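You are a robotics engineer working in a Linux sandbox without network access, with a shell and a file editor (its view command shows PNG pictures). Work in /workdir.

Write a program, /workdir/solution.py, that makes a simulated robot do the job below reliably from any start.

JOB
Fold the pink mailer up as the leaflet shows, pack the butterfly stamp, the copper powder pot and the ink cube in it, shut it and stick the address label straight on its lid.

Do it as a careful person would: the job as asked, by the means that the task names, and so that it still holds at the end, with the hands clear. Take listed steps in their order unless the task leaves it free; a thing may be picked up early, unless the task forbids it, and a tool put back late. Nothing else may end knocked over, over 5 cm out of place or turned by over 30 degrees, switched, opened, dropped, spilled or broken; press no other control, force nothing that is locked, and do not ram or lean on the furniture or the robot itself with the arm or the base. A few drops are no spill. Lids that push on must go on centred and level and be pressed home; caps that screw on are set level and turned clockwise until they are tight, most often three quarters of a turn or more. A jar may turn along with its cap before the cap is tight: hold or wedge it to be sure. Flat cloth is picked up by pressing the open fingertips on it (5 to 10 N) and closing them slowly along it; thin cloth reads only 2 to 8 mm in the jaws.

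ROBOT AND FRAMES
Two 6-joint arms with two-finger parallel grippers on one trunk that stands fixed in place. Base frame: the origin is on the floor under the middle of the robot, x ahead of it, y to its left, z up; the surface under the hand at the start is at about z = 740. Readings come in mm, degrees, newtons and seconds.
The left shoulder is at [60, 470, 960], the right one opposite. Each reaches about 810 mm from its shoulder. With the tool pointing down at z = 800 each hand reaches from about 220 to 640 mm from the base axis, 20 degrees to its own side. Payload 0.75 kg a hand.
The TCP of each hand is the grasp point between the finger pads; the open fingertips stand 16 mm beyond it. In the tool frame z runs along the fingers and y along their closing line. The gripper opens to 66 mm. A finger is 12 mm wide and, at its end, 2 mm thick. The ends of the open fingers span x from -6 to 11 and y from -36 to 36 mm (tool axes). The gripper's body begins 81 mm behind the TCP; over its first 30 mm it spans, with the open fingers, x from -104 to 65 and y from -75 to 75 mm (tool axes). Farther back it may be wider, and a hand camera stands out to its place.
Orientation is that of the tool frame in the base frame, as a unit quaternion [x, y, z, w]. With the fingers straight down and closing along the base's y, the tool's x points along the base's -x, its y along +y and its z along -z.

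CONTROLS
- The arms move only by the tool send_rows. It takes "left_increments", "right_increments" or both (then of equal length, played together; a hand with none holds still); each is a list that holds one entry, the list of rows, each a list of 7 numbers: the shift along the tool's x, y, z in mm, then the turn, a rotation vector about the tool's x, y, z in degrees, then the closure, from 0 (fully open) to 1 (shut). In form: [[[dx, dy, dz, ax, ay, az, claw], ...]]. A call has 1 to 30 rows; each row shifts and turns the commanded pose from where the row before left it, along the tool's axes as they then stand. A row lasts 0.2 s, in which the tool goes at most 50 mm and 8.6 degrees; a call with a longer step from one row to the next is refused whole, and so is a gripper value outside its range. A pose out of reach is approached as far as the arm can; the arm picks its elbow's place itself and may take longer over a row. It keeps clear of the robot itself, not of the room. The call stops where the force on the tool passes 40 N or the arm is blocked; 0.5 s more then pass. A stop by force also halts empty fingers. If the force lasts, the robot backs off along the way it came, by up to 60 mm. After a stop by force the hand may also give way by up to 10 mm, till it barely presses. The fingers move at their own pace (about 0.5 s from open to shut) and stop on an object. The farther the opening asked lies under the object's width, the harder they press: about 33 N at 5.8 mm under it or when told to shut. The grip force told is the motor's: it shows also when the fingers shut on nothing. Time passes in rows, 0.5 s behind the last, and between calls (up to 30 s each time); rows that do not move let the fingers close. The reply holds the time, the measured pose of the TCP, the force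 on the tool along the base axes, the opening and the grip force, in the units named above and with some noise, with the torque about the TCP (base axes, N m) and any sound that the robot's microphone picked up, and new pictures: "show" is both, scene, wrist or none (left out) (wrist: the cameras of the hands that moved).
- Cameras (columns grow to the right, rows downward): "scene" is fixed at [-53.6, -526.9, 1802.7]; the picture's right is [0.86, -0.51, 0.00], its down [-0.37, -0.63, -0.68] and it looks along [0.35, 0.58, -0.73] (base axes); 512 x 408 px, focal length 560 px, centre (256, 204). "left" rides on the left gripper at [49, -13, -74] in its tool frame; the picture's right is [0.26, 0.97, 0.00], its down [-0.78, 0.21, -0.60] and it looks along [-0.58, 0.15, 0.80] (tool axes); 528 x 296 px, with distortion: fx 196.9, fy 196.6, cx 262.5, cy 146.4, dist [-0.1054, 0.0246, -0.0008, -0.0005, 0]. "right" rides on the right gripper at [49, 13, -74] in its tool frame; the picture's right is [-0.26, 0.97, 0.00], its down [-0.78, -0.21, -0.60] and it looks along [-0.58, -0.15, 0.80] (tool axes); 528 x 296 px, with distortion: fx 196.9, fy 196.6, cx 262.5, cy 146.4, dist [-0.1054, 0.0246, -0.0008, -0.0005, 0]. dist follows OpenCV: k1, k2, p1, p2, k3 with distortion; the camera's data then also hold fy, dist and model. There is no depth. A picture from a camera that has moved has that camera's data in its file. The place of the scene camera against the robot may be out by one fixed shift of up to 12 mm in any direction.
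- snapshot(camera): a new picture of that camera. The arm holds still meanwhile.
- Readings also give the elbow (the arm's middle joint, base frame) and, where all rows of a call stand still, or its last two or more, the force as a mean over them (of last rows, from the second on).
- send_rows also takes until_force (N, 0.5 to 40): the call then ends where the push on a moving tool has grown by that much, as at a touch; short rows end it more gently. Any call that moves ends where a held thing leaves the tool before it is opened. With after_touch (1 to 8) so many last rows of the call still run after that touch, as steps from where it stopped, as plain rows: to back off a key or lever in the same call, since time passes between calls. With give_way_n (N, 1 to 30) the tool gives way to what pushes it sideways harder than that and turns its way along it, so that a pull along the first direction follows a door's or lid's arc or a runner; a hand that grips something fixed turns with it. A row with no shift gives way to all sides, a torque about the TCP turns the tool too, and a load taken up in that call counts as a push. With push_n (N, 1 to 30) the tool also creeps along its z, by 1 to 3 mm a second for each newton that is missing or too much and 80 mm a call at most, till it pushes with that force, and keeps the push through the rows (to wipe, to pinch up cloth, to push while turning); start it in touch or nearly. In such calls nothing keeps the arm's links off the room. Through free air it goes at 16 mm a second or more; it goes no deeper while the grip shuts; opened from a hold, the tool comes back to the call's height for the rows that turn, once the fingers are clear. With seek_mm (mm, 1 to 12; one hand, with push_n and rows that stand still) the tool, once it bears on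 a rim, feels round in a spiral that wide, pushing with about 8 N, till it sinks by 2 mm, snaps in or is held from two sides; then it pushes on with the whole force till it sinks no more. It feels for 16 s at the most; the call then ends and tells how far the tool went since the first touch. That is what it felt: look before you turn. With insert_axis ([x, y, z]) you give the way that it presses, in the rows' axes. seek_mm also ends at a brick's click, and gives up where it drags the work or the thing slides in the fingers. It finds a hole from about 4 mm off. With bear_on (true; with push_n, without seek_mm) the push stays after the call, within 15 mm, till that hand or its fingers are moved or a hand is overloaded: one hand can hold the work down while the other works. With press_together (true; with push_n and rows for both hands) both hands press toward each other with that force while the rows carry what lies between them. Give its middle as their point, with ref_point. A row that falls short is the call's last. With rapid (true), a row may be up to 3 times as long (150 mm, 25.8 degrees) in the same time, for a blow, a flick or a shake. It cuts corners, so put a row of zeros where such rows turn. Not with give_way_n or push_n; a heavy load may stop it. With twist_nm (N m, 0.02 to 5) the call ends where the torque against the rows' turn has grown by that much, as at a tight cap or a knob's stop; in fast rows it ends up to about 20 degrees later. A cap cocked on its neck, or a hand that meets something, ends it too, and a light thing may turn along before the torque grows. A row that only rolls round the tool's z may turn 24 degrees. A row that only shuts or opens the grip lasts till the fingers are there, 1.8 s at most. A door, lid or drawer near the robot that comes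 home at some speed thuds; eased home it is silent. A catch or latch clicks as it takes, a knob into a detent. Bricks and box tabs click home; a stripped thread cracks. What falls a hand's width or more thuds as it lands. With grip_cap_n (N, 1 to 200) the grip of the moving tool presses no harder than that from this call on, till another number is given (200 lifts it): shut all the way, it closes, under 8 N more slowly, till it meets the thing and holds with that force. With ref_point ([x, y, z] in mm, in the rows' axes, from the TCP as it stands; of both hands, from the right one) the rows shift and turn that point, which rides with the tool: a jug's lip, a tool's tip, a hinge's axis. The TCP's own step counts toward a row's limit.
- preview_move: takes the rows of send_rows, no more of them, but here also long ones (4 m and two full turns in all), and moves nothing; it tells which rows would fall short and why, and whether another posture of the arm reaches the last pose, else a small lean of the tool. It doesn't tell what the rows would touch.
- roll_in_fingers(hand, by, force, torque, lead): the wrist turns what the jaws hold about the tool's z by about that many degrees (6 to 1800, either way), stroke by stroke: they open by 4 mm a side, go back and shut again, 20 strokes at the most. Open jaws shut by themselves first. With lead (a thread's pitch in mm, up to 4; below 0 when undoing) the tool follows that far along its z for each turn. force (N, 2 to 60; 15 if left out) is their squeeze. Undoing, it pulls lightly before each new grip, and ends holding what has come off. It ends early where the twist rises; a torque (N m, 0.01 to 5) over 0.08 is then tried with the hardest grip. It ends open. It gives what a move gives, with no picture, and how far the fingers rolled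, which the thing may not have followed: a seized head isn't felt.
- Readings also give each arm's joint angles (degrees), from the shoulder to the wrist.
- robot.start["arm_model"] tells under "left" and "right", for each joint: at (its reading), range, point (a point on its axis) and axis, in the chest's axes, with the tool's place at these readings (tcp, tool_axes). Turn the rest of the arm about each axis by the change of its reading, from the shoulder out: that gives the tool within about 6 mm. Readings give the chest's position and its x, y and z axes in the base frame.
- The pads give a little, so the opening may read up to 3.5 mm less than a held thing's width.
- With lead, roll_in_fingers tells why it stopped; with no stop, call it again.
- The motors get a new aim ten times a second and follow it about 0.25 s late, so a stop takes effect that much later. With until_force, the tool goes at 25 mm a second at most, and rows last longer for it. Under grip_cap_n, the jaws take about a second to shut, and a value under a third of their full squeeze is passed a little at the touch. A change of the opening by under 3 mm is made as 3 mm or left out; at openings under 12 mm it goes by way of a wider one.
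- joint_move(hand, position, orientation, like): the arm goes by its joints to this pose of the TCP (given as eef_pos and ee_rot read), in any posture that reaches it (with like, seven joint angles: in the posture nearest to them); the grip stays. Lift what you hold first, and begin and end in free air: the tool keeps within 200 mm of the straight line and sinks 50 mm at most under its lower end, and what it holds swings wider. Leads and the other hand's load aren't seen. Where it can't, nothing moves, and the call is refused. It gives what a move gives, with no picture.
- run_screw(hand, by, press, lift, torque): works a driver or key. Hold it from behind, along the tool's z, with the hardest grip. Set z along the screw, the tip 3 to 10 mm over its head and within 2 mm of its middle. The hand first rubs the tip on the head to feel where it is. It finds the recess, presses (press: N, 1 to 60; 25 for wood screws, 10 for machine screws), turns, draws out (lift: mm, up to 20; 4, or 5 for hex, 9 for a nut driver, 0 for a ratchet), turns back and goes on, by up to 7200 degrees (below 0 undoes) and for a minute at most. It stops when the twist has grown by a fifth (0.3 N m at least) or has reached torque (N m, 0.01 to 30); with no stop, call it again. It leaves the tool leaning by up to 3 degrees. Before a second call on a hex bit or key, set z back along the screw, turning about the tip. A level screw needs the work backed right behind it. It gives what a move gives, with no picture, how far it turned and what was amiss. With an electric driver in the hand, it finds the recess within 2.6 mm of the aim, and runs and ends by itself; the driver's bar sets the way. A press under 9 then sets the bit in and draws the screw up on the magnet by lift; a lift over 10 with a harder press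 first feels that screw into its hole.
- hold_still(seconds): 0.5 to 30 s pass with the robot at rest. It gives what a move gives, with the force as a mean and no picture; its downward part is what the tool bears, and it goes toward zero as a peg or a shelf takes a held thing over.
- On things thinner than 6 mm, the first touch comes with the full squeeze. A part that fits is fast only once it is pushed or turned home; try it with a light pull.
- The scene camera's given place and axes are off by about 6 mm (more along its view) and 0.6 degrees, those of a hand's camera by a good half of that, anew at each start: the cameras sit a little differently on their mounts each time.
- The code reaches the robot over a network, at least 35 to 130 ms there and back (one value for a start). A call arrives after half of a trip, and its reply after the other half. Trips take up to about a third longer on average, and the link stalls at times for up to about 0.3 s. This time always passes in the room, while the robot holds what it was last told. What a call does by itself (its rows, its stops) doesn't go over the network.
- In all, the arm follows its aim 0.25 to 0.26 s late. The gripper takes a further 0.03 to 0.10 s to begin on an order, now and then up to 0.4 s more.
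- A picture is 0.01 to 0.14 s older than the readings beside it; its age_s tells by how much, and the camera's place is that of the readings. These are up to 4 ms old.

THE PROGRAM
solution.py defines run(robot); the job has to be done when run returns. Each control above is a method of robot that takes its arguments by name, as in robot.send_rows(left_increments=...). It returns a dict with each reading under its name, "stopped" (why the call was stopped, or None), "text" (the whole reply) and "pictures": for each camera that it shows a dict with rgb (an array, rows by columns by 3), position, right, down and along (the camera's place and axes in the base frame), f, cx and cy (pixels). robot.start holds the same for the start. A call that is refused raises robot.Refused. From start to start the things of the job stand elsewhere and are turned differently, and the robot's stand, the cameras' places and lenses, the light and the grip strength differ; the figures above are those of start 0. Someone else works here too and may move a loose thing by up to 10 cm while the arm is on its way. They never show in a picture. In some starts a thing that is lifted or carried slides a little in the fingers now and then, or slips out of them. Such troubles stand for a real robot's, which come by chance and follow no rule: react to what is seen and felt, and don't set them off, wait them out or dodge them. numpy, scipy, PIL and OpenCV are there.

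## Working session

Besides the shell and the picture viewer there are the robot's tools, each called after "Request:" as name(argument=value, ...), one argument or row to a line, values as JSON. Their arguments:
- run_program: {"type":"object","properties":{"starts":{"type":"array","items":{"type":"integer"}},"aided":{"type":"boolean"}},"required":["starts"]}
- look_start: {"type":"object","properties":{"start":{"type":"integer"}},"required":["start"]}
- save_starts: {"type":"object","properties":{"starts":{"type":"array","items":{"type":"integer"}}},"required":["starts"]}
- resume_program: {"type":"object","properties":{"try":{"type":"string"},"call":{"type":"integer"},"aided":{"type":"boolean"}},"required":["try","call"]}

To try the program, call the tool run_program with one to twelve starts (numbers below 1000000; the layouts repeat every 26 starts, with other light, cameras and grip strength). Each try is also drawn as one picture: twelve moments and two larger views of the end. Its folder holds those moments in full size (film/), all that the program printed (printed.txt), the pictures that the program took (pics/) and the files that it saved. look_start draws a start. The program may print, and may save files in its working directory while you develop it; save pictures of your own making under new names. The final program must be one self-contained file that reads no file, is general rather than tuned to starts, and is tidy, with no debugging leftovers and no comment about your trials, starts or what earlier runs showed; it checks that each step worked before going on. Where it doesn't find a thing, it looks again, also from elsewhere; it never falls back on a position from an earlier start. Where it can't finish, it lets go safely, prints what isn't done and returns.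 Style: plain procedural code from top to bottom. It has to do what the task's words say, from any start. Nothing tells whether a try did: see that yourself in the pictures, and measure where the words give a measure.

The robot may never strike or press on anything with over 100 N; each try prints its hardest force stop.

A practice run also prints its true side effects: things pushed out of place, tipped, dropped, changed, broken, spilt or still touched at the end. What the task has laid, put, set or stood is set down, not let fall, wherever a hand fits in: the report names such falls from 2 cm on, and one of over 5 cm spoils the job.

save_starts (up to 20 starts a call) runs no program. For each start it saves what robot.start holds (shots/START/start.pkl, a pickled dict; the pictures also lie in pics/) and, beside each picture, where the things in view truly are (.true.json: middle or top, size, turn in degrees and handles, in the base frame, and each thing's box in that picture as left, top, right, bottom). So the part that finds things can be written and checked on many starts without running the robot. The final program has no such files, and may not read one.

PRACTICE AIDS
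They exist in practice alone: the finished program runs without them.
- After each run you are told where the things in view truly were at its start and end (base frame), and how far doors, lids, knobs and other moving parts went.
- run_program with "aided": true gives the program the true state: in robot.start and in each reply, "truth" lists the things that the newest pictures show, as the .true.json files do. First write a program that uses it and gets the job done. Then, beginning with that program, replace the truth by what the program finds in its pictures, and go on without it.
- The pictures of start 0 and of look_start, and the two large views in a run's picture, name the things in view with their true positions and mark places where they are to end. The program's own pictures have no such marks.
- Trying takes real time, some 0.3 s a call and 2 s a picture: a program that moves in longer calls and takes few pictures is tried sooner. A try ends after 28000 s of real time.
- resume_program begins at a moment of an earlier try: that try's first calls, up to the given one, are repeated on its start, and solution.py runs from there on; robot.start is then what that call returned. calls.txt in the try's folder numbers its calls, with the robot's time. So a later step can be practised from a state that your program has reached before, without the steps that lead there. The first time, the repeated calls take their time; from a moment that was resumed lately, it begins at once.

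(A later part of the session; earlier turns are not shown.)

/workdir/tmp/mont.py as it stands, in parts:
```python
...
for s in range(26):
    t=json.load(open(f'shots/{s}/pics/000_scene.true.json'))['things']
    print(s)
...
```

View /workdir/tmp/a.png

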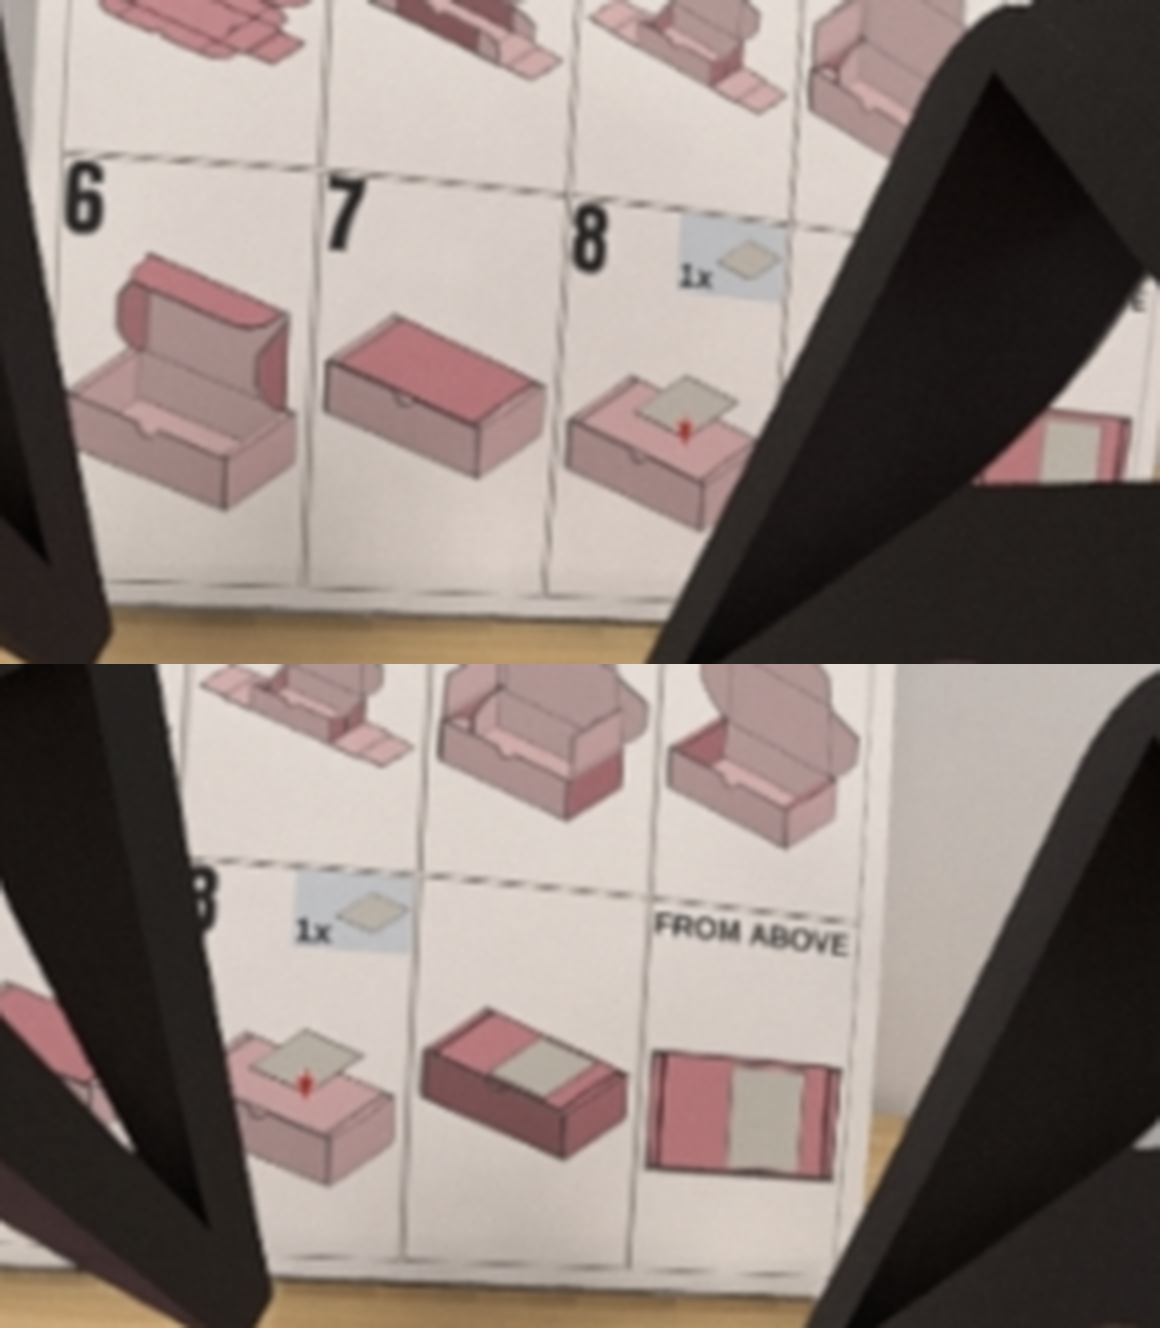

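View /workdir/tmp/b.png

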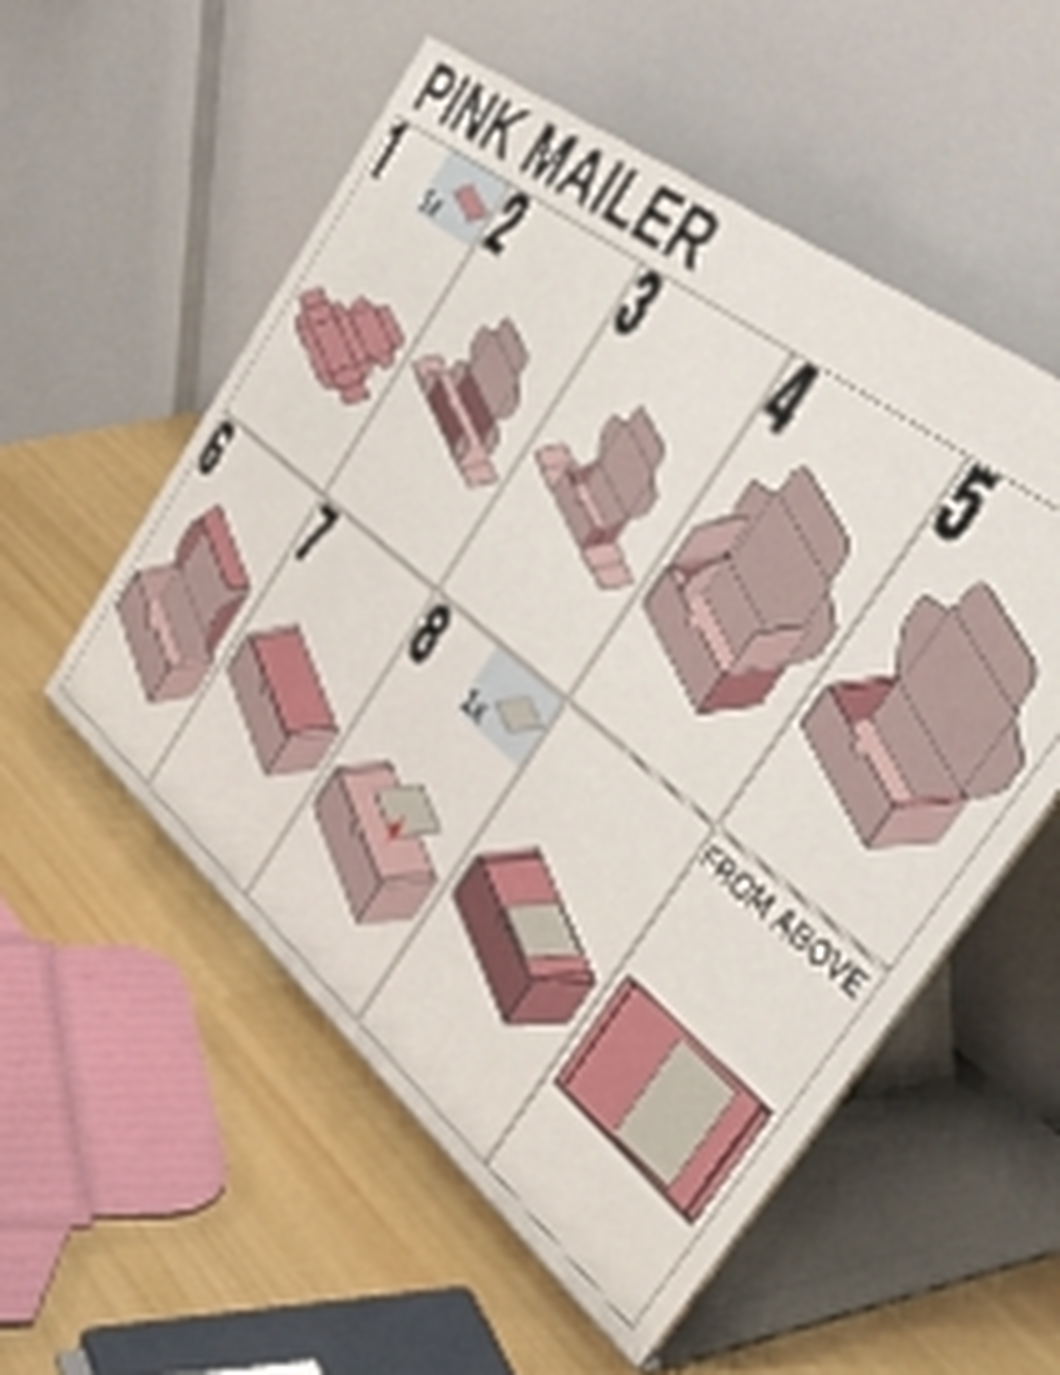

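```bash
cd /workdir; cat > tmp/vis.py <<'E'
import numpy as np, cv2, json, pickle
from scipy.spatial.transform import Rotation as Rot
def load(path):
    p=json.load(open(path+'.json')); p['rgb']=cv2.imread(path+'.png')[:,:,::-1].copy(); return p
def cam_pose(p):
    R=np.array([p['right'],p['down'],p['along']],float).T
    U,_,V=np.linalg.svd(R); return np.array(p['position'],float),U@V
def project(p,P,c=None,R=None):
    if c is None: c,R=cam_pose(p)
    q=(P-c)@R; z=np.maximum(q[...,2],1e-3); x=q[...,0]/z; y=q[...,1]/z
    if 'dist' in p:
        k1,k2,p1,p2,k3=p['dist']; r2=np.minimum(x*x+y*y,6)
        k=1+k1*r2+k2*r2*r2
        x,y=x*k+2*p1*x*y+p2*(r2+2*x*x),y*k+p1*(r2+2*y*y)+2*p2*x*y
    return np.stack([p['f']*x+p['cx'],p.get('fy',p['f'])*y+p['cy']],-1)
def Rz(a):
    a=np.radians(a); return np.array([[np.cos(a),-np.sin(a),0],[np.sin(a),np.cos(a),0],[0,0,1]])
def truth(s):
    th={}
    for c in ['scene','left','right']:
        for x in json.load(open(f'shots/{s}/pics/000_{c}.true.json'))['things']: th[x['name']]=x
    return th
def rectify(p,o,yaw,sc=2,c=None,R=None,z=742.5,box=(-230,230,-130,280)):
    u,v=np.meshgrid(np.arange(box[0],box[1],1/sc),np.arange(box[3],box[2],-1/sc))
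    P=np.stack([u,v,0*u],-1)@Rz(yaw).T+[o[0],o[1],z]
    uv=project(p,P,c,R).astype(np.float32)
    return cv2.remap(p['rgb'],uv[...,0]-0.5,uv[...,1]-0.5,cv2.INTER_CUBIC)
E
python3 - <<'E'
import sys; sys.path.insert(0,'/workdir/tmp')
from vis import *
ims=[]
for s,f in [(13,'shots/13/pics/000_scene'),(1,'shots/1/pics/000_scene'),(13,'runs/004_start13/pics/009_left'),(13,'runs/004_start13/pics/016_right')]:
    m=truth(s)['pink mailer']
    ims.append(rectify(load(f),m['centre'],m['yaw'],1.7))
cv2.imwrite('tmp/a.png',np.vstack([np.hstack(ims[:2]),np.hstack(ims[2:])])[:,:,::-1])
E
```

```text
(no output)
```

View /workdir/tmp/a.png

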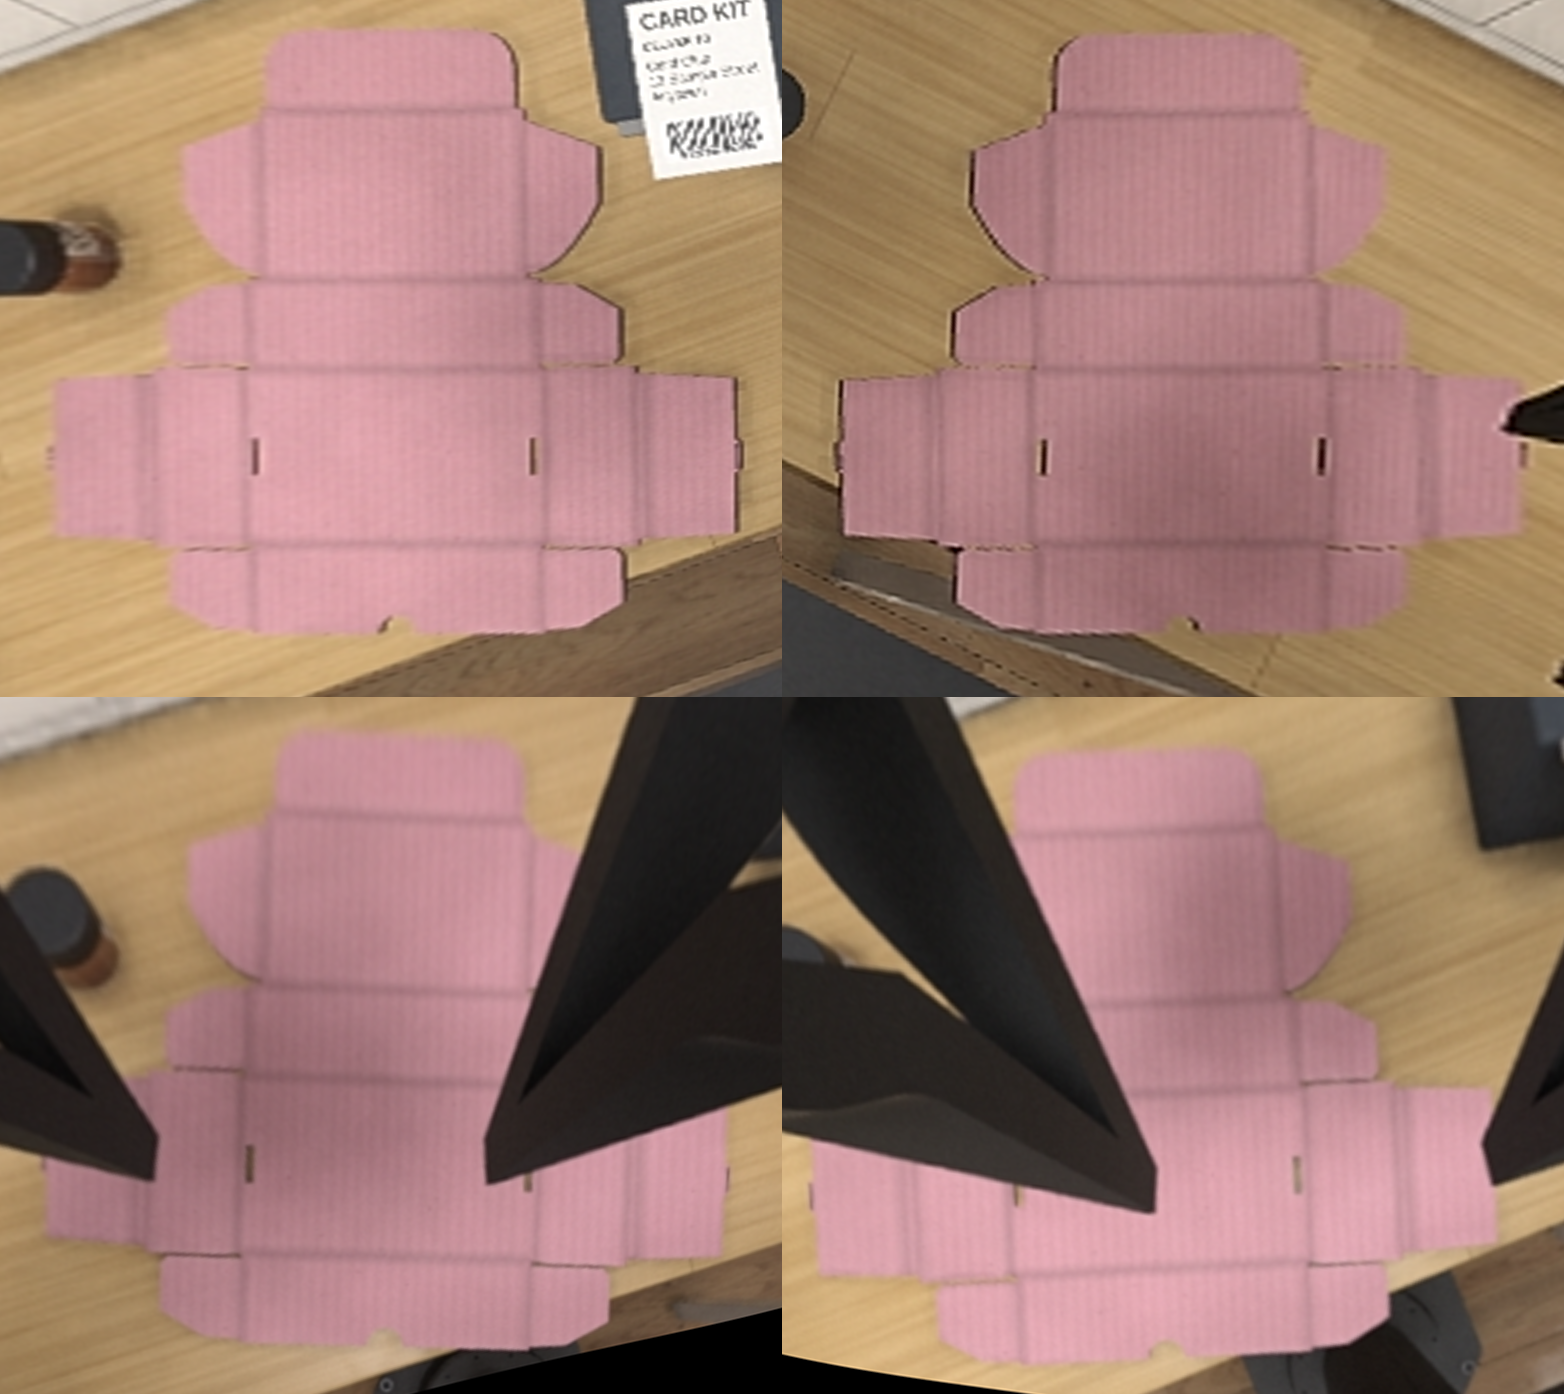

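```bash
cd /workdir; cat > tmp/tmpl.py <<'E'
import sys; sys.path.insert(0,'/workdir/tmp')
from vis import *
from scipy.optimize import least_squares
from scipy.ndimage import map_coordinates, gaussian_filter
half=[(0,251),(56,251),(68,246),(73.5,234),(73.5,205),(77,205),(77,197),(122,181),(122,150),(112,130),(97,113),(77,105),(85,103),(108,102),(132,86),(132,57),(128,52),(141,51.5),(141,47),(200,46),(200,-46),(141,-47),(141,-51.5),(128,-52),(132,-57),(132,-86),(108,-102),(85,-104),(0,-104)]
poly=np.array(half+[(-x,y) for x,y in half[::-1]],float)
def pink(rgb):
    f=rgb.astype(np.float32)+4
    return (f[...,2]-f[...,1])/(f.sum(-1))  # b-g
sc=3; box=(-230,230,-130,280)
def topx(P): return np.stack([(P[:,0]-box[0])*sc,(box[3]-P[:,1])*sc],-1)
T=np.zeros((410*sc,460*sc),np.uint8); cv2.fillPoly(T,[np.round(topx(poly)*8).astype(np.int32)],255,cv2.LINE_AA,3)
T=T.astype(np.float32)/255
acc=0;accw=0;accg=0
for s in [1,2,4,5,6,9,11,13,14,17,18,21,23,24,25]:
    m=truth(s)['pink mailer']; p=load(f'shots/{s}/pics/000_scene')
    im=rectify(p,m['centre'],m['yaw'],sc)
    k=pink(im); ki=np.median(k[T>0.5]); ko=np.median(k[(T<0.5)&(im.mean(-1)>80)])
    a=np.clip((k-ko)/(ki-ko),0,1)
    valid=(cv2.erode((im.max(-1)>85).astype(np.uint8),np.ones((3,3)))>0)
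    valid=cv2.morphologyEx(valid.astype(np.uint8),cv2.MORPH_CLOSE,np.ones((21,21)))
    a=a*(im.max(-1)>70)
    W=np.eye(2,3,dtype=np.float32)
    try:
        for g in (25,8,3):
            cc,W=cv2.findTransformECC(gaussian_filter(T,g),gaussian_filter(a,g).astype(np.float32),W,cv2.MOTION_AFFINE,(3,50,1e-6),valid,1)
    except Exception as e: print(s,'fail'); continue
    print(s,round(cc,3),W.round(3).ravel())
    if cc<0.97: continue
    w=lambda i:cv2.warpAffine(i,W,T.shape[::-1],flags=cv2.INTER_LINEAR|cv2.WARP_INVERSE_MAP)
    v=w(valid.astype(np.float32)); g=w(im.astype(np.float32)); 
    acc=acc+g*v[...,None]; accw=accw+v
out=acc/np.maximum(accw,1e-3)[...,None]
out=(out+np.roll(out[:,::-1],1,1))/2
out=np.clip((out-130)*2+130,0,255).astype(np.uint8)[:,230*sc-30:].copy()
np.save('tmp/avg.npy',out)
out=cv2.resize(out,None,fx=4/3,fy=4/3,interpolation=cv2.INTER_CUBIC)
for u in range(0,230,10):
    x=int((u+10)*4); 
    for v in range(-130,280,10):
        y=int((280-v)*4); cv2.circle(out,(x,y),1,(0,0,255) if (u%50 or v%50) else (0,255,0),-1)
        if u%50==0 and v%50==0: cv2.putText(out,f'{u},{v}',(x+3,y-3),0,0.4,(0,0,0),1)
cv2.imwrite('tmp/a.png',out[:,:,::-1])
E
python3 tmp/tmpl.py
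```

```text
1 0.967 [ 9.9600e-01  6.0000e-03  1.1047e+01 -2.0000e-03  9.9100e-01 -2.5220e+01]
2 0.969 [ 1.0130e+00 -1.0000e-03 -2.4052e+01 -1.0000e-03  1.0060e+00  1.4391e+01]
4 0.937 [ 9.7500e-01  2.0000e-02 -2.7706e+01 -1.0000e-03  9.7800e-01 -1.7145e+01]
5 0.983 [ 9.7100e-01  2.0000e-03  3.9284e+01 -2.0000e-03  9.8400e-01 -1.4650e+01]
6 0.985 [ 1.0070e+00  1.3000e-02 -7.0269e+01 -2.0000e-03  1.0080e+00 -3.7016e+01]
9 0.843 [ 9.8900e-01 -1.0000e-03 -9.0910e+00 -6.0000e-03  9.9000e-01  1.7095e+01]
11 0.983 [ 1.0170e+00 -1.0000e-02 -1.6616e+01  1.7000e-02  1.0200e+00 -4.7399e+01]
13 0.896 [ 9.9700e-01  1.7000e-02 -5.0750e+00 -2.0000e-03  9.9500e-01 -2.9525e+01]
14 0.942 [ 9.62000e-01 -1.00000e-02  1.08219e+02  8.00000e-03  9.66000e-01
  6.29550e+01]
17 0.957 [ 1.0160e+00  1.0000e-03  6.1591e+01 -1.1000e-02  1.0070e+00 -2.0955e+01]
18 0.948 [ 9.9000e-01 -2.0000e-03  1.4924e+01  5.0000e-03  9.9200e-01 -1.9545e+01]
21 0.968 [ 9.8400e-01  1.0000e-03  4.6099e+01  1.0000e-02  1.0040e+00 -5.5077e+01]
23 0.942 [ 9.7600e-01 -3.0000e-03  7.8267e+01  7.0000e-03  9.8000e-01 -3.7706e+01]
24 0.955 [ 9.890e-01 -1.700e-02  3.556e+00  5.000e-03  1.002e+00  8.647e+00]
25 0.99 [ 1.0060e+00 -4.0000e-03  2.5690e+01 -7.0000e-03  1.0240e+00 -9.2721e+01]
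```

View /workdir/tmp/a.png

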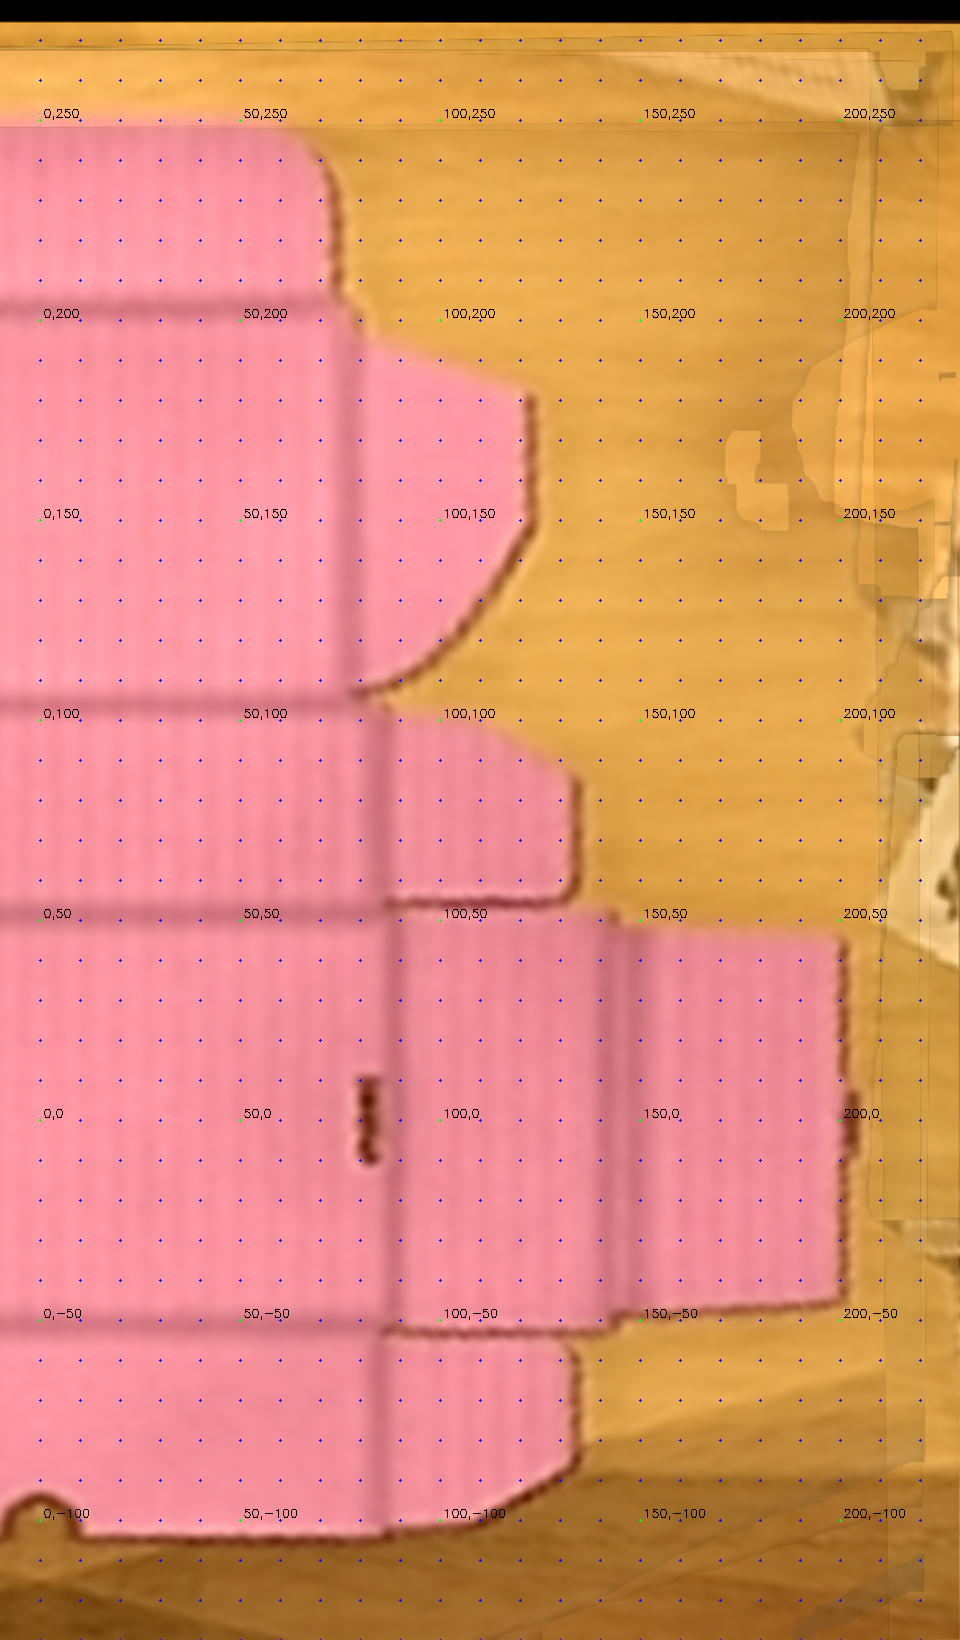

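```bash
cd /workdir; mkdir -p dev; cat > dev/kin.py <<'E'
import numpy as np
from scipy.spatial.transform import Rotation as Rot

def rotv(v):
    return Rot.from_rotvec(v).as_matrix()
def logr(R):
    return Rot.from_matrix(R).as_rotvec()
def Rz(a): return rotv([0,0,np.radians(a)])
def Ry(a): return rotv([0,np.radians(a),0])
def Rx(a): return rotv([np.radians(a),0,0])
DOWN=np.diag([-1.,1,-1])
IDX=[0,1,3,4,5,6]
class Arm:
    def __init__(s,start,h):
        m=start['arm_model'][h]
        s.at=np.radians(np.array(m['at'])[IDX]); s.rng=np.radians(np.array(m['range'])[IDX])
        s.pt=np.array(m['point'])[IDX]+[0,0,960]; s.ax=np.array(m['axis'])[IDX]; s.ax/=np.linalg.norm(s.ax,axis=1)[:,None]
        s.tcp=np.array(m['tcp'])+[0,0,960]; U,_,V=np.linalg.svd(np.array(m['tool_axes']).T); s.R=U@V
    def fk(s,q,full=False):
        R=np.eye(3);t=np.zeros(3);P=[];A=[]
        for i in range(6):
            p=R@s.pt[i]+t; a=R@s.ax[i]; P.append(p);A.append(a)
            Q=rotv(a*(q[i]-s.at[i])); R=Q@R; t=Q@(t-p)+p
        p=R@s.tcp+t; R=R@s.R
        if full:
            P=np.array(P);A=np.array(A)
            return p,R,np.vstack([np.cross(A,p-P).T,A.T]),P,A
        return p,R
    def ik(s,p,R,q):
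        q=np.array(q,float)
        for i in range(60):
            p0,R0,J,_,_=s.fk(q,True)
            e=np.r_[p-p0,200*logr(R@R0.T)]; J=J.copy(); J[3:]*=200
            if np.linalg.norm(e)<0.05: break
            d=np.linalg.solve(J.T@J+25*np.eye(6),J.T@e)
            q=np.clip(q+d*min(1,0.3/np.abs(d).max()),s.rng[:,0],s.rng[:,1])
        return q,np.linalg.norm(e)
def pose(r,h):
    return np.array(r[h+'_eef_pos']), Rot.from_quat(r[h+'_ee_rot']).as_matrix()
def joints(r,h):
    return np.radians(np.array(r[h+'_joint angles'])[IDX])
def rows_to(p0,R0,p1,R1,claw,step=40,ang=8):
    rv=logr(R0.T@R1)
    n=int(max(1,np.ceil(np.linalg.norm(p1-p0)/step),np.ceil(np.degrees(np.linalg.norm(rv))/ang)))
    rows=[];R=R0
    for i in range(n):
        rows.append([float(x) for x in list(R.T@(p1-p0)/n)+list(np.degrees(rv/n))+[claw]])
        R=R@rotv(rv/n)
    return rows
E
cat > dev/e1.py <<'E'
import pickle
def run(robot):
    r=robot.start; log=[('start',r)]
    arms={h:Arm(r,h) for h in ('left','right')}
    cmd={h:pose(r,h) for h in arms}; q={h:joints(r,h) for h in arms}
    m=[t for t in r['truth'] if t['name']=='pink mailer'][0]; o=np.array(m['centre'])
    rng=np.random.default_rng(1)
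    def go(h,p,R,claw=0,show='none',**k):
        p=np.array(p,float)
        rows=rows_to(*cmd[h],p,R,claw,**k)
        while rows:
            r=robot.send_rows(**{h+'_increments':[rows[:30]]},show=show if len(rows)<=30 else 'none'); rows=rows[30:]
        cmd[h]=(p,R); q[h]=joints(r,h); log.append((h,p,R,r))
        return r
    go('left',[300,450,980],DOWN); go('right',[300,-450,980],DOWN)
    for h,sg in (('left',1),('right',-1)):
        n=0
        while n<24:
            p=o+[rng.uniform(-70,120),sg*rng.uniform(-50,170),rng.uniform(70,200)]
            az=-sg*rng.uniform(20,110); tilt=rng.uniform(0,50)
            R=Rz(az)@Ry(-tilt)@DOWN@Rz(rng.uniform(-90,90))
            cam=p+R@[49,0,-74]; d=R@[-.58,0,.8]; d=R@[-.3,0,.95]
            hit=cam+d*(741-cam[2])/d[2]
            if d[2]>-0.5 or np.linalg.norm(hit-o-[50,0,0])>110: continue
            ok=True; qq=q[h]
            for t in np.linspace(0,1,8)[1:]:
                qq,e=arms[h].ik(cmd[h][0]*(1-t)+t*p,cmd[h][1]@rotv(t*logr(cmd[h][1].T@R)),qq)
                if e>0.1 or np.min(np.minimum(qq-arms[h].rng[:,0],arms[h].rng[:,1]-qq))<0.25 or abs(qq[4])<0.3: ok=False;break
            if not ok: continue
            n+=1
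            r=go(h,p,R,show='wrist')
            if n%4==0:
                errs=[pose(r,h)[0]-p]
                for i in range(4):
                    r=go(h,cmd[h][0]-errs[-1],R); errs.append(pose(r,h)[0]-p)
                print(h,np.round(errs,1).tolist())
                r=robot.snapshot(camera=h); log.append(('snap',h,r))
        go(h,[300,sg*450,980],DOWN)
    pickle.dump(log,open('e1_%d.pkl'%o[0],'wb'))
E
cat dev/kin.py dev/e1.py > solution.py
```

```text
(no output)
```

Request:
run_program(
  starts=[5],
  aided=true,
)

```text
start 5: the program ran to its end; ended at 162 s after 112 calls; force stops 0; side effects: none; picture: runs/005_start5/film.png
truly, at the start (base frame, mm): pink mailer middle [389.0, 17.0, 741.0], turned -90.0 degrees; butterfly stamp middle [602.0, 315.0, 752.0], turned -46.0 degrees; pink mailer inside top [393.0, 17.0, 743.0], turned -90.0 degrees; copper powder pot middle [434.0, 269.0, 758.0], turned 44.0 degrees; ink cube middle [339.0, 267.0, 750.0], turned 86.0 degrees; address label middle [443.0, -284.0, 815.0], turned -119.0 degrees; pink mailer left inner wall middle [388.0, 190.0, 741.0], turned to 0.0 degrees (shut 90.0, open 0.0); pink mailer left wall top middle [388.0, 161.0, 741.0], turned to -0.0 degrees (shut 90.0, open 0.0); pink mailer left outer wall middle [388.0, 132.0, 741.0], turned to -0.0 degrees (shut 90.0, open 0.0); pink mailer left back ear middle [465.0, 124.0, 741.0], turned to 0.0 degrees (shut 90.0, open 0.0); pink mailer left front ear middle [312.0, 123.0, 741.0], turned to -0.0 degrees (shut 90.0, open 0.0); pink mailer front wall middle [311.0, 16.0, 741.0], turned to 0.0 degrees (shut 90.0, open 0.0); pink mailer right front ear middle [313.0, -91.0, 741.0], turned to -0.0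 degrees (shut 90.0, open 0.0); pink mailer left lid wing middle [543.0, 114.0, 741.0], turned to 0.0 degrees (shut 90.0, open 0.0); pink mailer right outer wall middle [390.0, -98.0, 741.0], turned to -0.0 degrees (shut 90.0, open 0.0); pink mailer right wall top middle [390.0, -128.0, 741.0], turned to -0.0 degrees (shut 90.0, open 0.0)
truly, at the end (base frame, mm): pink mailer middle [389.0, 17.0, 741.0], turned -90.0 degrees; butterfly stamp middle [602.0, 315.0, 752.0], turned -46.0 degrees; pink mailer inside top [393.0, 17.0, 743.0], turned -90.0 degrees; copper powder pot middle [434.0, 269.0, 758.0], turned 44.0 degrees; ink cube middle [339.0, 267.0, 750.0], turned 86.0 degrees; address label middle [443.0, -284.0, 815.0], turned -119.0 degrees; label feeder middle [477.0, -302.0, 777.0], turned -119.0 degrees; pink mailer left inner wall middle [388.0, 190.0, 741.0], turned to 0.0 degrees (shut 90.0, open 0.0); pink mailer left wall top middle [388.0, 161.0, 741.0], turned to -0.0 degrees (shut 90.0, open 0.0); pink mailer right inner wall middle [390.0, -157.0, 741.0], turned to 0.0 degrees (shut 90.0, open 0.0); pink mailer left front ear middle [312.0, 123.0, 741.0], turned to -0.0 degrees (shut 90.0, open 0.0); pink mailer left outer wall middle [388.0, 132.0, 741.0], turned to -0.0 degrees (shut 90.0, open 0.0); pink mailer right wall top middle [390.0, -128.0, 741.0], turned to -0.0 degrees (shut 90.0, open 0.0); pink mailer right front ear middle [313.0, -91.0, 741.0], turned to -0.0 degrees (shut 90.0, open 0.0); pink mailer right outer wall middle [390.0, -98.0, 741.0], turned to -0.0 degrees (shut 90.0, open 0.0); pink mailer left back ear middle [465.0, 124.0, 741.0], turned to 0.0 degrees (shut 90.0, open 0.0)
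truly, parts that move: pink mailer left inner wall turns from 90 (shut) to 0 (open) degrees: 0 at the start, 0 to 0 on the way, 0 at the end; pink mailer left wall top turns from 90 (shut) to 0 (open) degrees: -0 at the start, -0 to -0 on the way, -0 at the end; pink mailer left outer wall turns from 90 (shut) to 0 (open) degrees: -0 at the start, -0 to -0 on the way, -0 at the end; pink mailer left back ear turns from 90 (shut) to 0 (open) degrees: 0 at the start, 0 to 0 on the way, 0 at the end; pink mailer left front ear turns from 90 (shut) to 0 (open) degrees: -0 at the start, -0 to -0 on the way, -0 at the end; pink mailer front wall turns from 90 (shut) to 0 (open) degrees: 0 at the start, 0 to 0 on the way, 0 at the end; pink mailer right front ear turns from 90 (shut) to 0 (open) degrees: -0 at the start, -0 to -0 on the way, -0 at the end; pink mailer left lid wing turns from 90 (shut) to 0 (open) degrees: 0 at the start, 0 to 0 on the way, 0 at the end
left [[-1.2, 1.0, 2.9], [-0.7, 0.6, 0.1], [0.2, -0.4, -0.4], [0.4, -0.5, -0.3], [0.6, -0.6, -0.3]]
left [[2.2, 3.0, 2.6], [0.3, -0.4, 0.2], [0.1, -0.6, -0.1], [0.1, -0.7, -0.1], [0.1, -0.8, -0.1]]
left [[1.1, 3.6, 2.6], [-0.5, 0.3, 0.3], [0.0, -0.5, 0.1], [0.1, -0.7, 0.2], [0.2, -0.9, 0.2]]
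left [[-0.2, -0.4, -9.7], [-1.7, 0.7, -0.8], [-2.3, 2.0, -1.2], [0.1, 0.2, 1.7], [0.3, 0.1, 2.2]]
left [[-1.8, -0.0, 3.1], [-0.6, -0.2, 0.7], [0.9, 0.8, 0.5], [0.8, 0.7, -0.4], [1.1, 0.5, -0.3]]
left [[1.8, 3.4, -10.2], [-2.4, 2.0, -4.5], [0.0, -0.9, 1.7], [0.0, -0.9, 2.0], [0.4, -1.4, 2.5]]
right [[-2.1, -0.5, -12.4], [-2.5, -2.2, -4.0], [0.3, 0.3, 2.1], [0.6, 0.5, 2.6], [1.8, 1.1, 3.0]]
right [[0.4, -1.8, -13.6], [-1.3, -2.4, -4.5], [-0.6, 0.3, 2.0], [-0.5, 0.5, 2.5], [-0.4, 1.1, 3.0]]
right [[-1.3, 0.8, 2.3], [-0.7, 0.4, 0.1], [-0.1, -0.1, 0.3], [0.1, -0.0, 0.3], [0.2, -0.0, 0.2]]
right [[-2.0, 0.0, 2.1], [0.2, 0.0, 1.1], [0.4, 0.1, -0.5], [0.5, 0.2, -0.4], [0.5, 0.3, -0.4]]
right [[-1.2, 2.1, 5.1], [0.5, 1.5, 2.4], [1.1, 0.7, 0.4], [-0.0, -0.4, -1.2], [-0.1, -0.7, -1.6]]
right [[-1.2, -0.0, 1.0], [-1.0, -0.0, -0.0], [-0.3, 0.2, -0.1], [-0.2, 0.3, -0.0], [0.0, -0.1, -0.2]]
```

```bash
cd /workdir; ls runs/005_start5/ | head; cat > tmp/a1.py <<'E'
import sys; sys.path[:0]=['/workdir/dev','/workdir/tmp']
from kin import *
import pickle, glob
np.set_printoptions(precision=2,suppress=True,linewidth=200)
log=pickle.load(open(glob.glob('runs/005_start5/e1_*.pkl')[0],'rb'))
st=log[0][1]
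arms={h:Arm(st,h) for h in ('left','right')}
prev={h:joints(st,h) for h in arms}
n=0
for e in log[1:]:
    if e[0]=='snap': continue
    h,p,R,r=e
    q=joints(r,h); pm,Rm=pose(r,h); pf,Rf=arms[h].fk(q)
    qm,_=arms[h].ik(pm,Rm,q)
    qc,err=arms[h].ik(p,R,q)
    n+=1
    if h=='left' and n<36: print(h,'fk-err',(pf-pm).round(1),'dq',np.degrees(q-prev[h]).round(1),'err',np.degrees(q-qc), np.array(r[h+'_wrist_force']))
    prev[h]=q
E
python3 tmp/a1.py
```

```text
calls.txt
e1_389.pkl
film
film.png
pics
printed.txt
solution.py
left fk-err [-0.3 -0.1  0. ] dq [-25.7 -33.1  40.5   0.5  -7.8 -26.1] err [ 0.23  0.55 -0.51  0.49  0.31 -0.12] [ 8.2 -1.8  3. ]
left fk-err [-0.3 -0.1 -0.4] dq [ 53.   43.4 -36.4  -8.7 -30.8 -73.5] err [-0.23 -0.84  0.82 -0.43  0.05  0.15] [-5.5 10.1 -1.2]
left fk-err [0.2 0.2 0.1] dq [-20.4  15.8 -25.2   9.2  24.3 -23.4] err [ 0.08 -0.91  0.96 -0.06 -0.59  0.05] [-12.1   9.3  -1.8]
left fk-err [0.4 0.2 0.2] dq [ 25.3 -20.8  46.9 -40.4 -36.9  96.7] err [-0.48  1.17 -0.26 -0.13  0.05 -0.41] [ 5.  -9.6 -3.3]
left fk-err [ 0.2 -0.2 -0.2] dq [-14.9   3.6 -24.2  45.6  35.5 -62.5] err [ 0.33 -0.83  0.75 -0.77 -0.62  0.32] [-8.2  7.8 -0.1]
left fk-err [ 0.2 -0.1 -0.2] dq [-0.1  0.6 -0.4  0.2  0.3 -0.2] err [ 0.25 -0.71  0.53 -0.58 -0.02  0.17] [-7.   7.2 -1.2]
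left fk-err [-0.1  0.2 -0.3] dq [ 0.   0.2 -0.2  0.   0.   0. ] err [ 0.26 -0.69  0.6  -0.58 -0.11  0.17] [-8.2  9.4 -1.2]
left fk-err [ 0.  -0.1  0.1] dq [ 0.   0.  -0.1  0.   0.   0. ] err [ 0.27 -0.59  0.41 -0.58 -0.12  0.18] [-7.9  7.  -0.6]
left fk-err [-0.2  0.   0.1] dq [0. 0. 0. 0. 0. 0.] err [ 0.27 -0.46  0.26 -0.58 -0.1   0.18] [-2.   2.3 -0.1]
left fk-err [-0.1  0.1 -0.6] dq [  4.   27.6 -38.3 -13.6   3.7 105.5] err [-0.25 -0.19 -0.04  0.03  0.27 -0.35] [-12.   16.3  -1.1]
left fk-err [ 0.2  0.4 -0.1] dq [  -8.3  -31.8   65.7   51.5  -40.2 -112.1] err [ 0.11  1.28 -0.45 -0.43 -0.44  0.14] [ 7.1 -7.6 -4.1]
left fk-err [ 0.  -0.  -0.1] dq [ -5.   -1.6 -12.9 -35.7  10.4  68.7] err [ 0.16 -0.27  0.85  0.31 -0.54 -0.35] [-6.7  4.2 -2.6]
left fk-err [-0.3 -0.1 -0.2] dq [ 20.9  15.8 -16.7 -13.1   6.7  -3.2] err [-0.23 -0.66  0.76 -0.36 -0.47  0.62] [-5.4 10.5 -0.3]
left fk-err [ 0.2 -0.3 -0. ] dq [ 0.4  0.6 -0.6 -0.3  0.   0.1] err [-0.23 -0.56  0.51 -0.5  -0.34  0.23] [-5.6 10.6  0.5]
left fk-err [ 0.4 -0.1  0.3] dq [0.  0.  0.  0.  0.  0.1] err [-0.23 -0.49  0.35 -0.5  -0.25  0.32] [-4.6 10.3  0.1]
left fk-err [-0.4 -0.5  0.3] dq [0.1 0.  0.  0.  0.  0. ] err [-0.1  -0.39  0.18 -0.5  -0.18  0.35] [-1.1  2.6  1.5]
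left fk-err [-0.4 -0.4  0.3] dq [0. 0. 0. 0. 0. 0.] err [-0.06 -0.27 -0.02 -0.51 -0.1   0.38] [-1.7  2.1  1.8]
left fk-err [-0.1  0.  -0.2] dq [ -32.    -1.6   -7.4   34.8   12.1 -148.9] err [ 0.1  -0.72  0.79  0.02 -0.42  0.06] [-12.    6.2  -0.1]
left fk-err [-0.5  0.2 -0.7] dq [ 15.7   9.8  -3.4 -25.9  -3.9 191.7] err [-0.19 -0.3   0.19 -0.35  0.01 -0.2 ] [-9.6 10.5 -0.1]
left fk-err [-0.2  0.1  0. ] dq [ -9.1 -14.5  26.7  27.4 -12.6 -56.1] err [ 0.25  1.48 -0.57 -0.48 -0.15  0.73] [ 8.6 -7.1 -2.4]
left fk-err [0.3 0.1 0.3] dq [  14.4    3.    -8.3  -12.4    3.6 -130.8] err [-0.31 -0.63  0.45 -0.34  0.15  0.55] [-5.5  7.9  2.4]
left fk-err [ 0.2 -0.1  0.2] dq [ 0.5  0.5 -0.4 -0.3 -0.2 -0.1] err [-0.2  -0.7   0.52 -0.58  0.16  0.07] [-5.1  8.7  1.7]
left fk-err [ 0.2  0.1 -0.3] dq [ 0.   0.2 -0.2  0.   0.   0. ] err [-0.18 -0.61  0.46 -0.57  0.12  0.08] [-6.   9.2  2.2]
left fk-err [ 0.1  0.3 -0.4] dq [0. 0. 0. 0. 0. 0.] err [-0.14 -0.55  0.34 -0.6   0.17  0.16] [-4.9  7.3  2.2]
left fk-err [0.4 0.1 0.1] dq [ 0.   0.  -0.1  0.   0.   0. ] err [-0.09 -0.46  0.04 -0.65  0.26  0.26] [-4.5  6.   2.3]
left fk-err [0.4 0.2 0.3] dq [ -7.4  -4.6   2.7 -15.7  -3.9  55.9] err [-0.02  1.28  0.51  0.33 -0.25 -0.69] [ 1.9 -3.2 -4.5]
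left fk-err [ 0.1  0.1 -0.2] dq [ -1.5 -24.3  32.3  13.1 -19.8  83.7] err [-0.32  0.79 -0.14  0.17  0.17 -0.56] [ 8.1 -5.2 -1.4]
left fk-err [0.4 0.3 0.1] dq [  4.1  49.6 -76.  -15.4  55.6 -16.9] err [-0.38 -0.66  0.67  0.1  -0.29  0.49] [-12.9  11.3   0. ]
left fk-err [-0.5 -0.4  0.4] dq [ -1.2 -24.3  55.7   9.5 -46.5  -0.2] err [ 0.07  1.71 -1.16 -0.06  1.04 -0.09] [ 6.8 -6.9 -3.6]
left fk-err [0.  0.1 0.1] dq [-0.1 -1.5  0.7  0.1  0.3  0. ] err [ 0.03  1.43 -0.19  0.44 -0.13 -0.51] [ 3.9 -4.6 -5. ]
left fk-err [0.2 0.3 0.1] dq [-0.1  0.   0.  -0.1  0.4  0. ] err [ 0.02  1.28  0.28  0.38 -0.07 -0.49] [ 0.1 -1.1 -6.3]
left fk-err [-0.5  0.4 -0.3] dq [ 0.   0.  -0.6 -0.1  0.5  0. ] err [ 0.04  0.99  0.51  0.41 -0.1  -0.64] [-3.8  1.5 -6.2]
left fk-err [-0.  -0.3  0.1] dq [ 0.   0.  -0.2  0.   0.1  0.1] err [ 0.01  0.78  0.28  0.36  0.25 -0.5 ] [-1.8  2.  -4.1]
left fk-err [0.2 0.1 0.3] dq [ 6.8  2.1 -8.5  0.2 11.  45.2] err [-0.31 -0.9   0.9  -0.63 -0.57 -0.13] [-6.7  8.6 -0.1]
```

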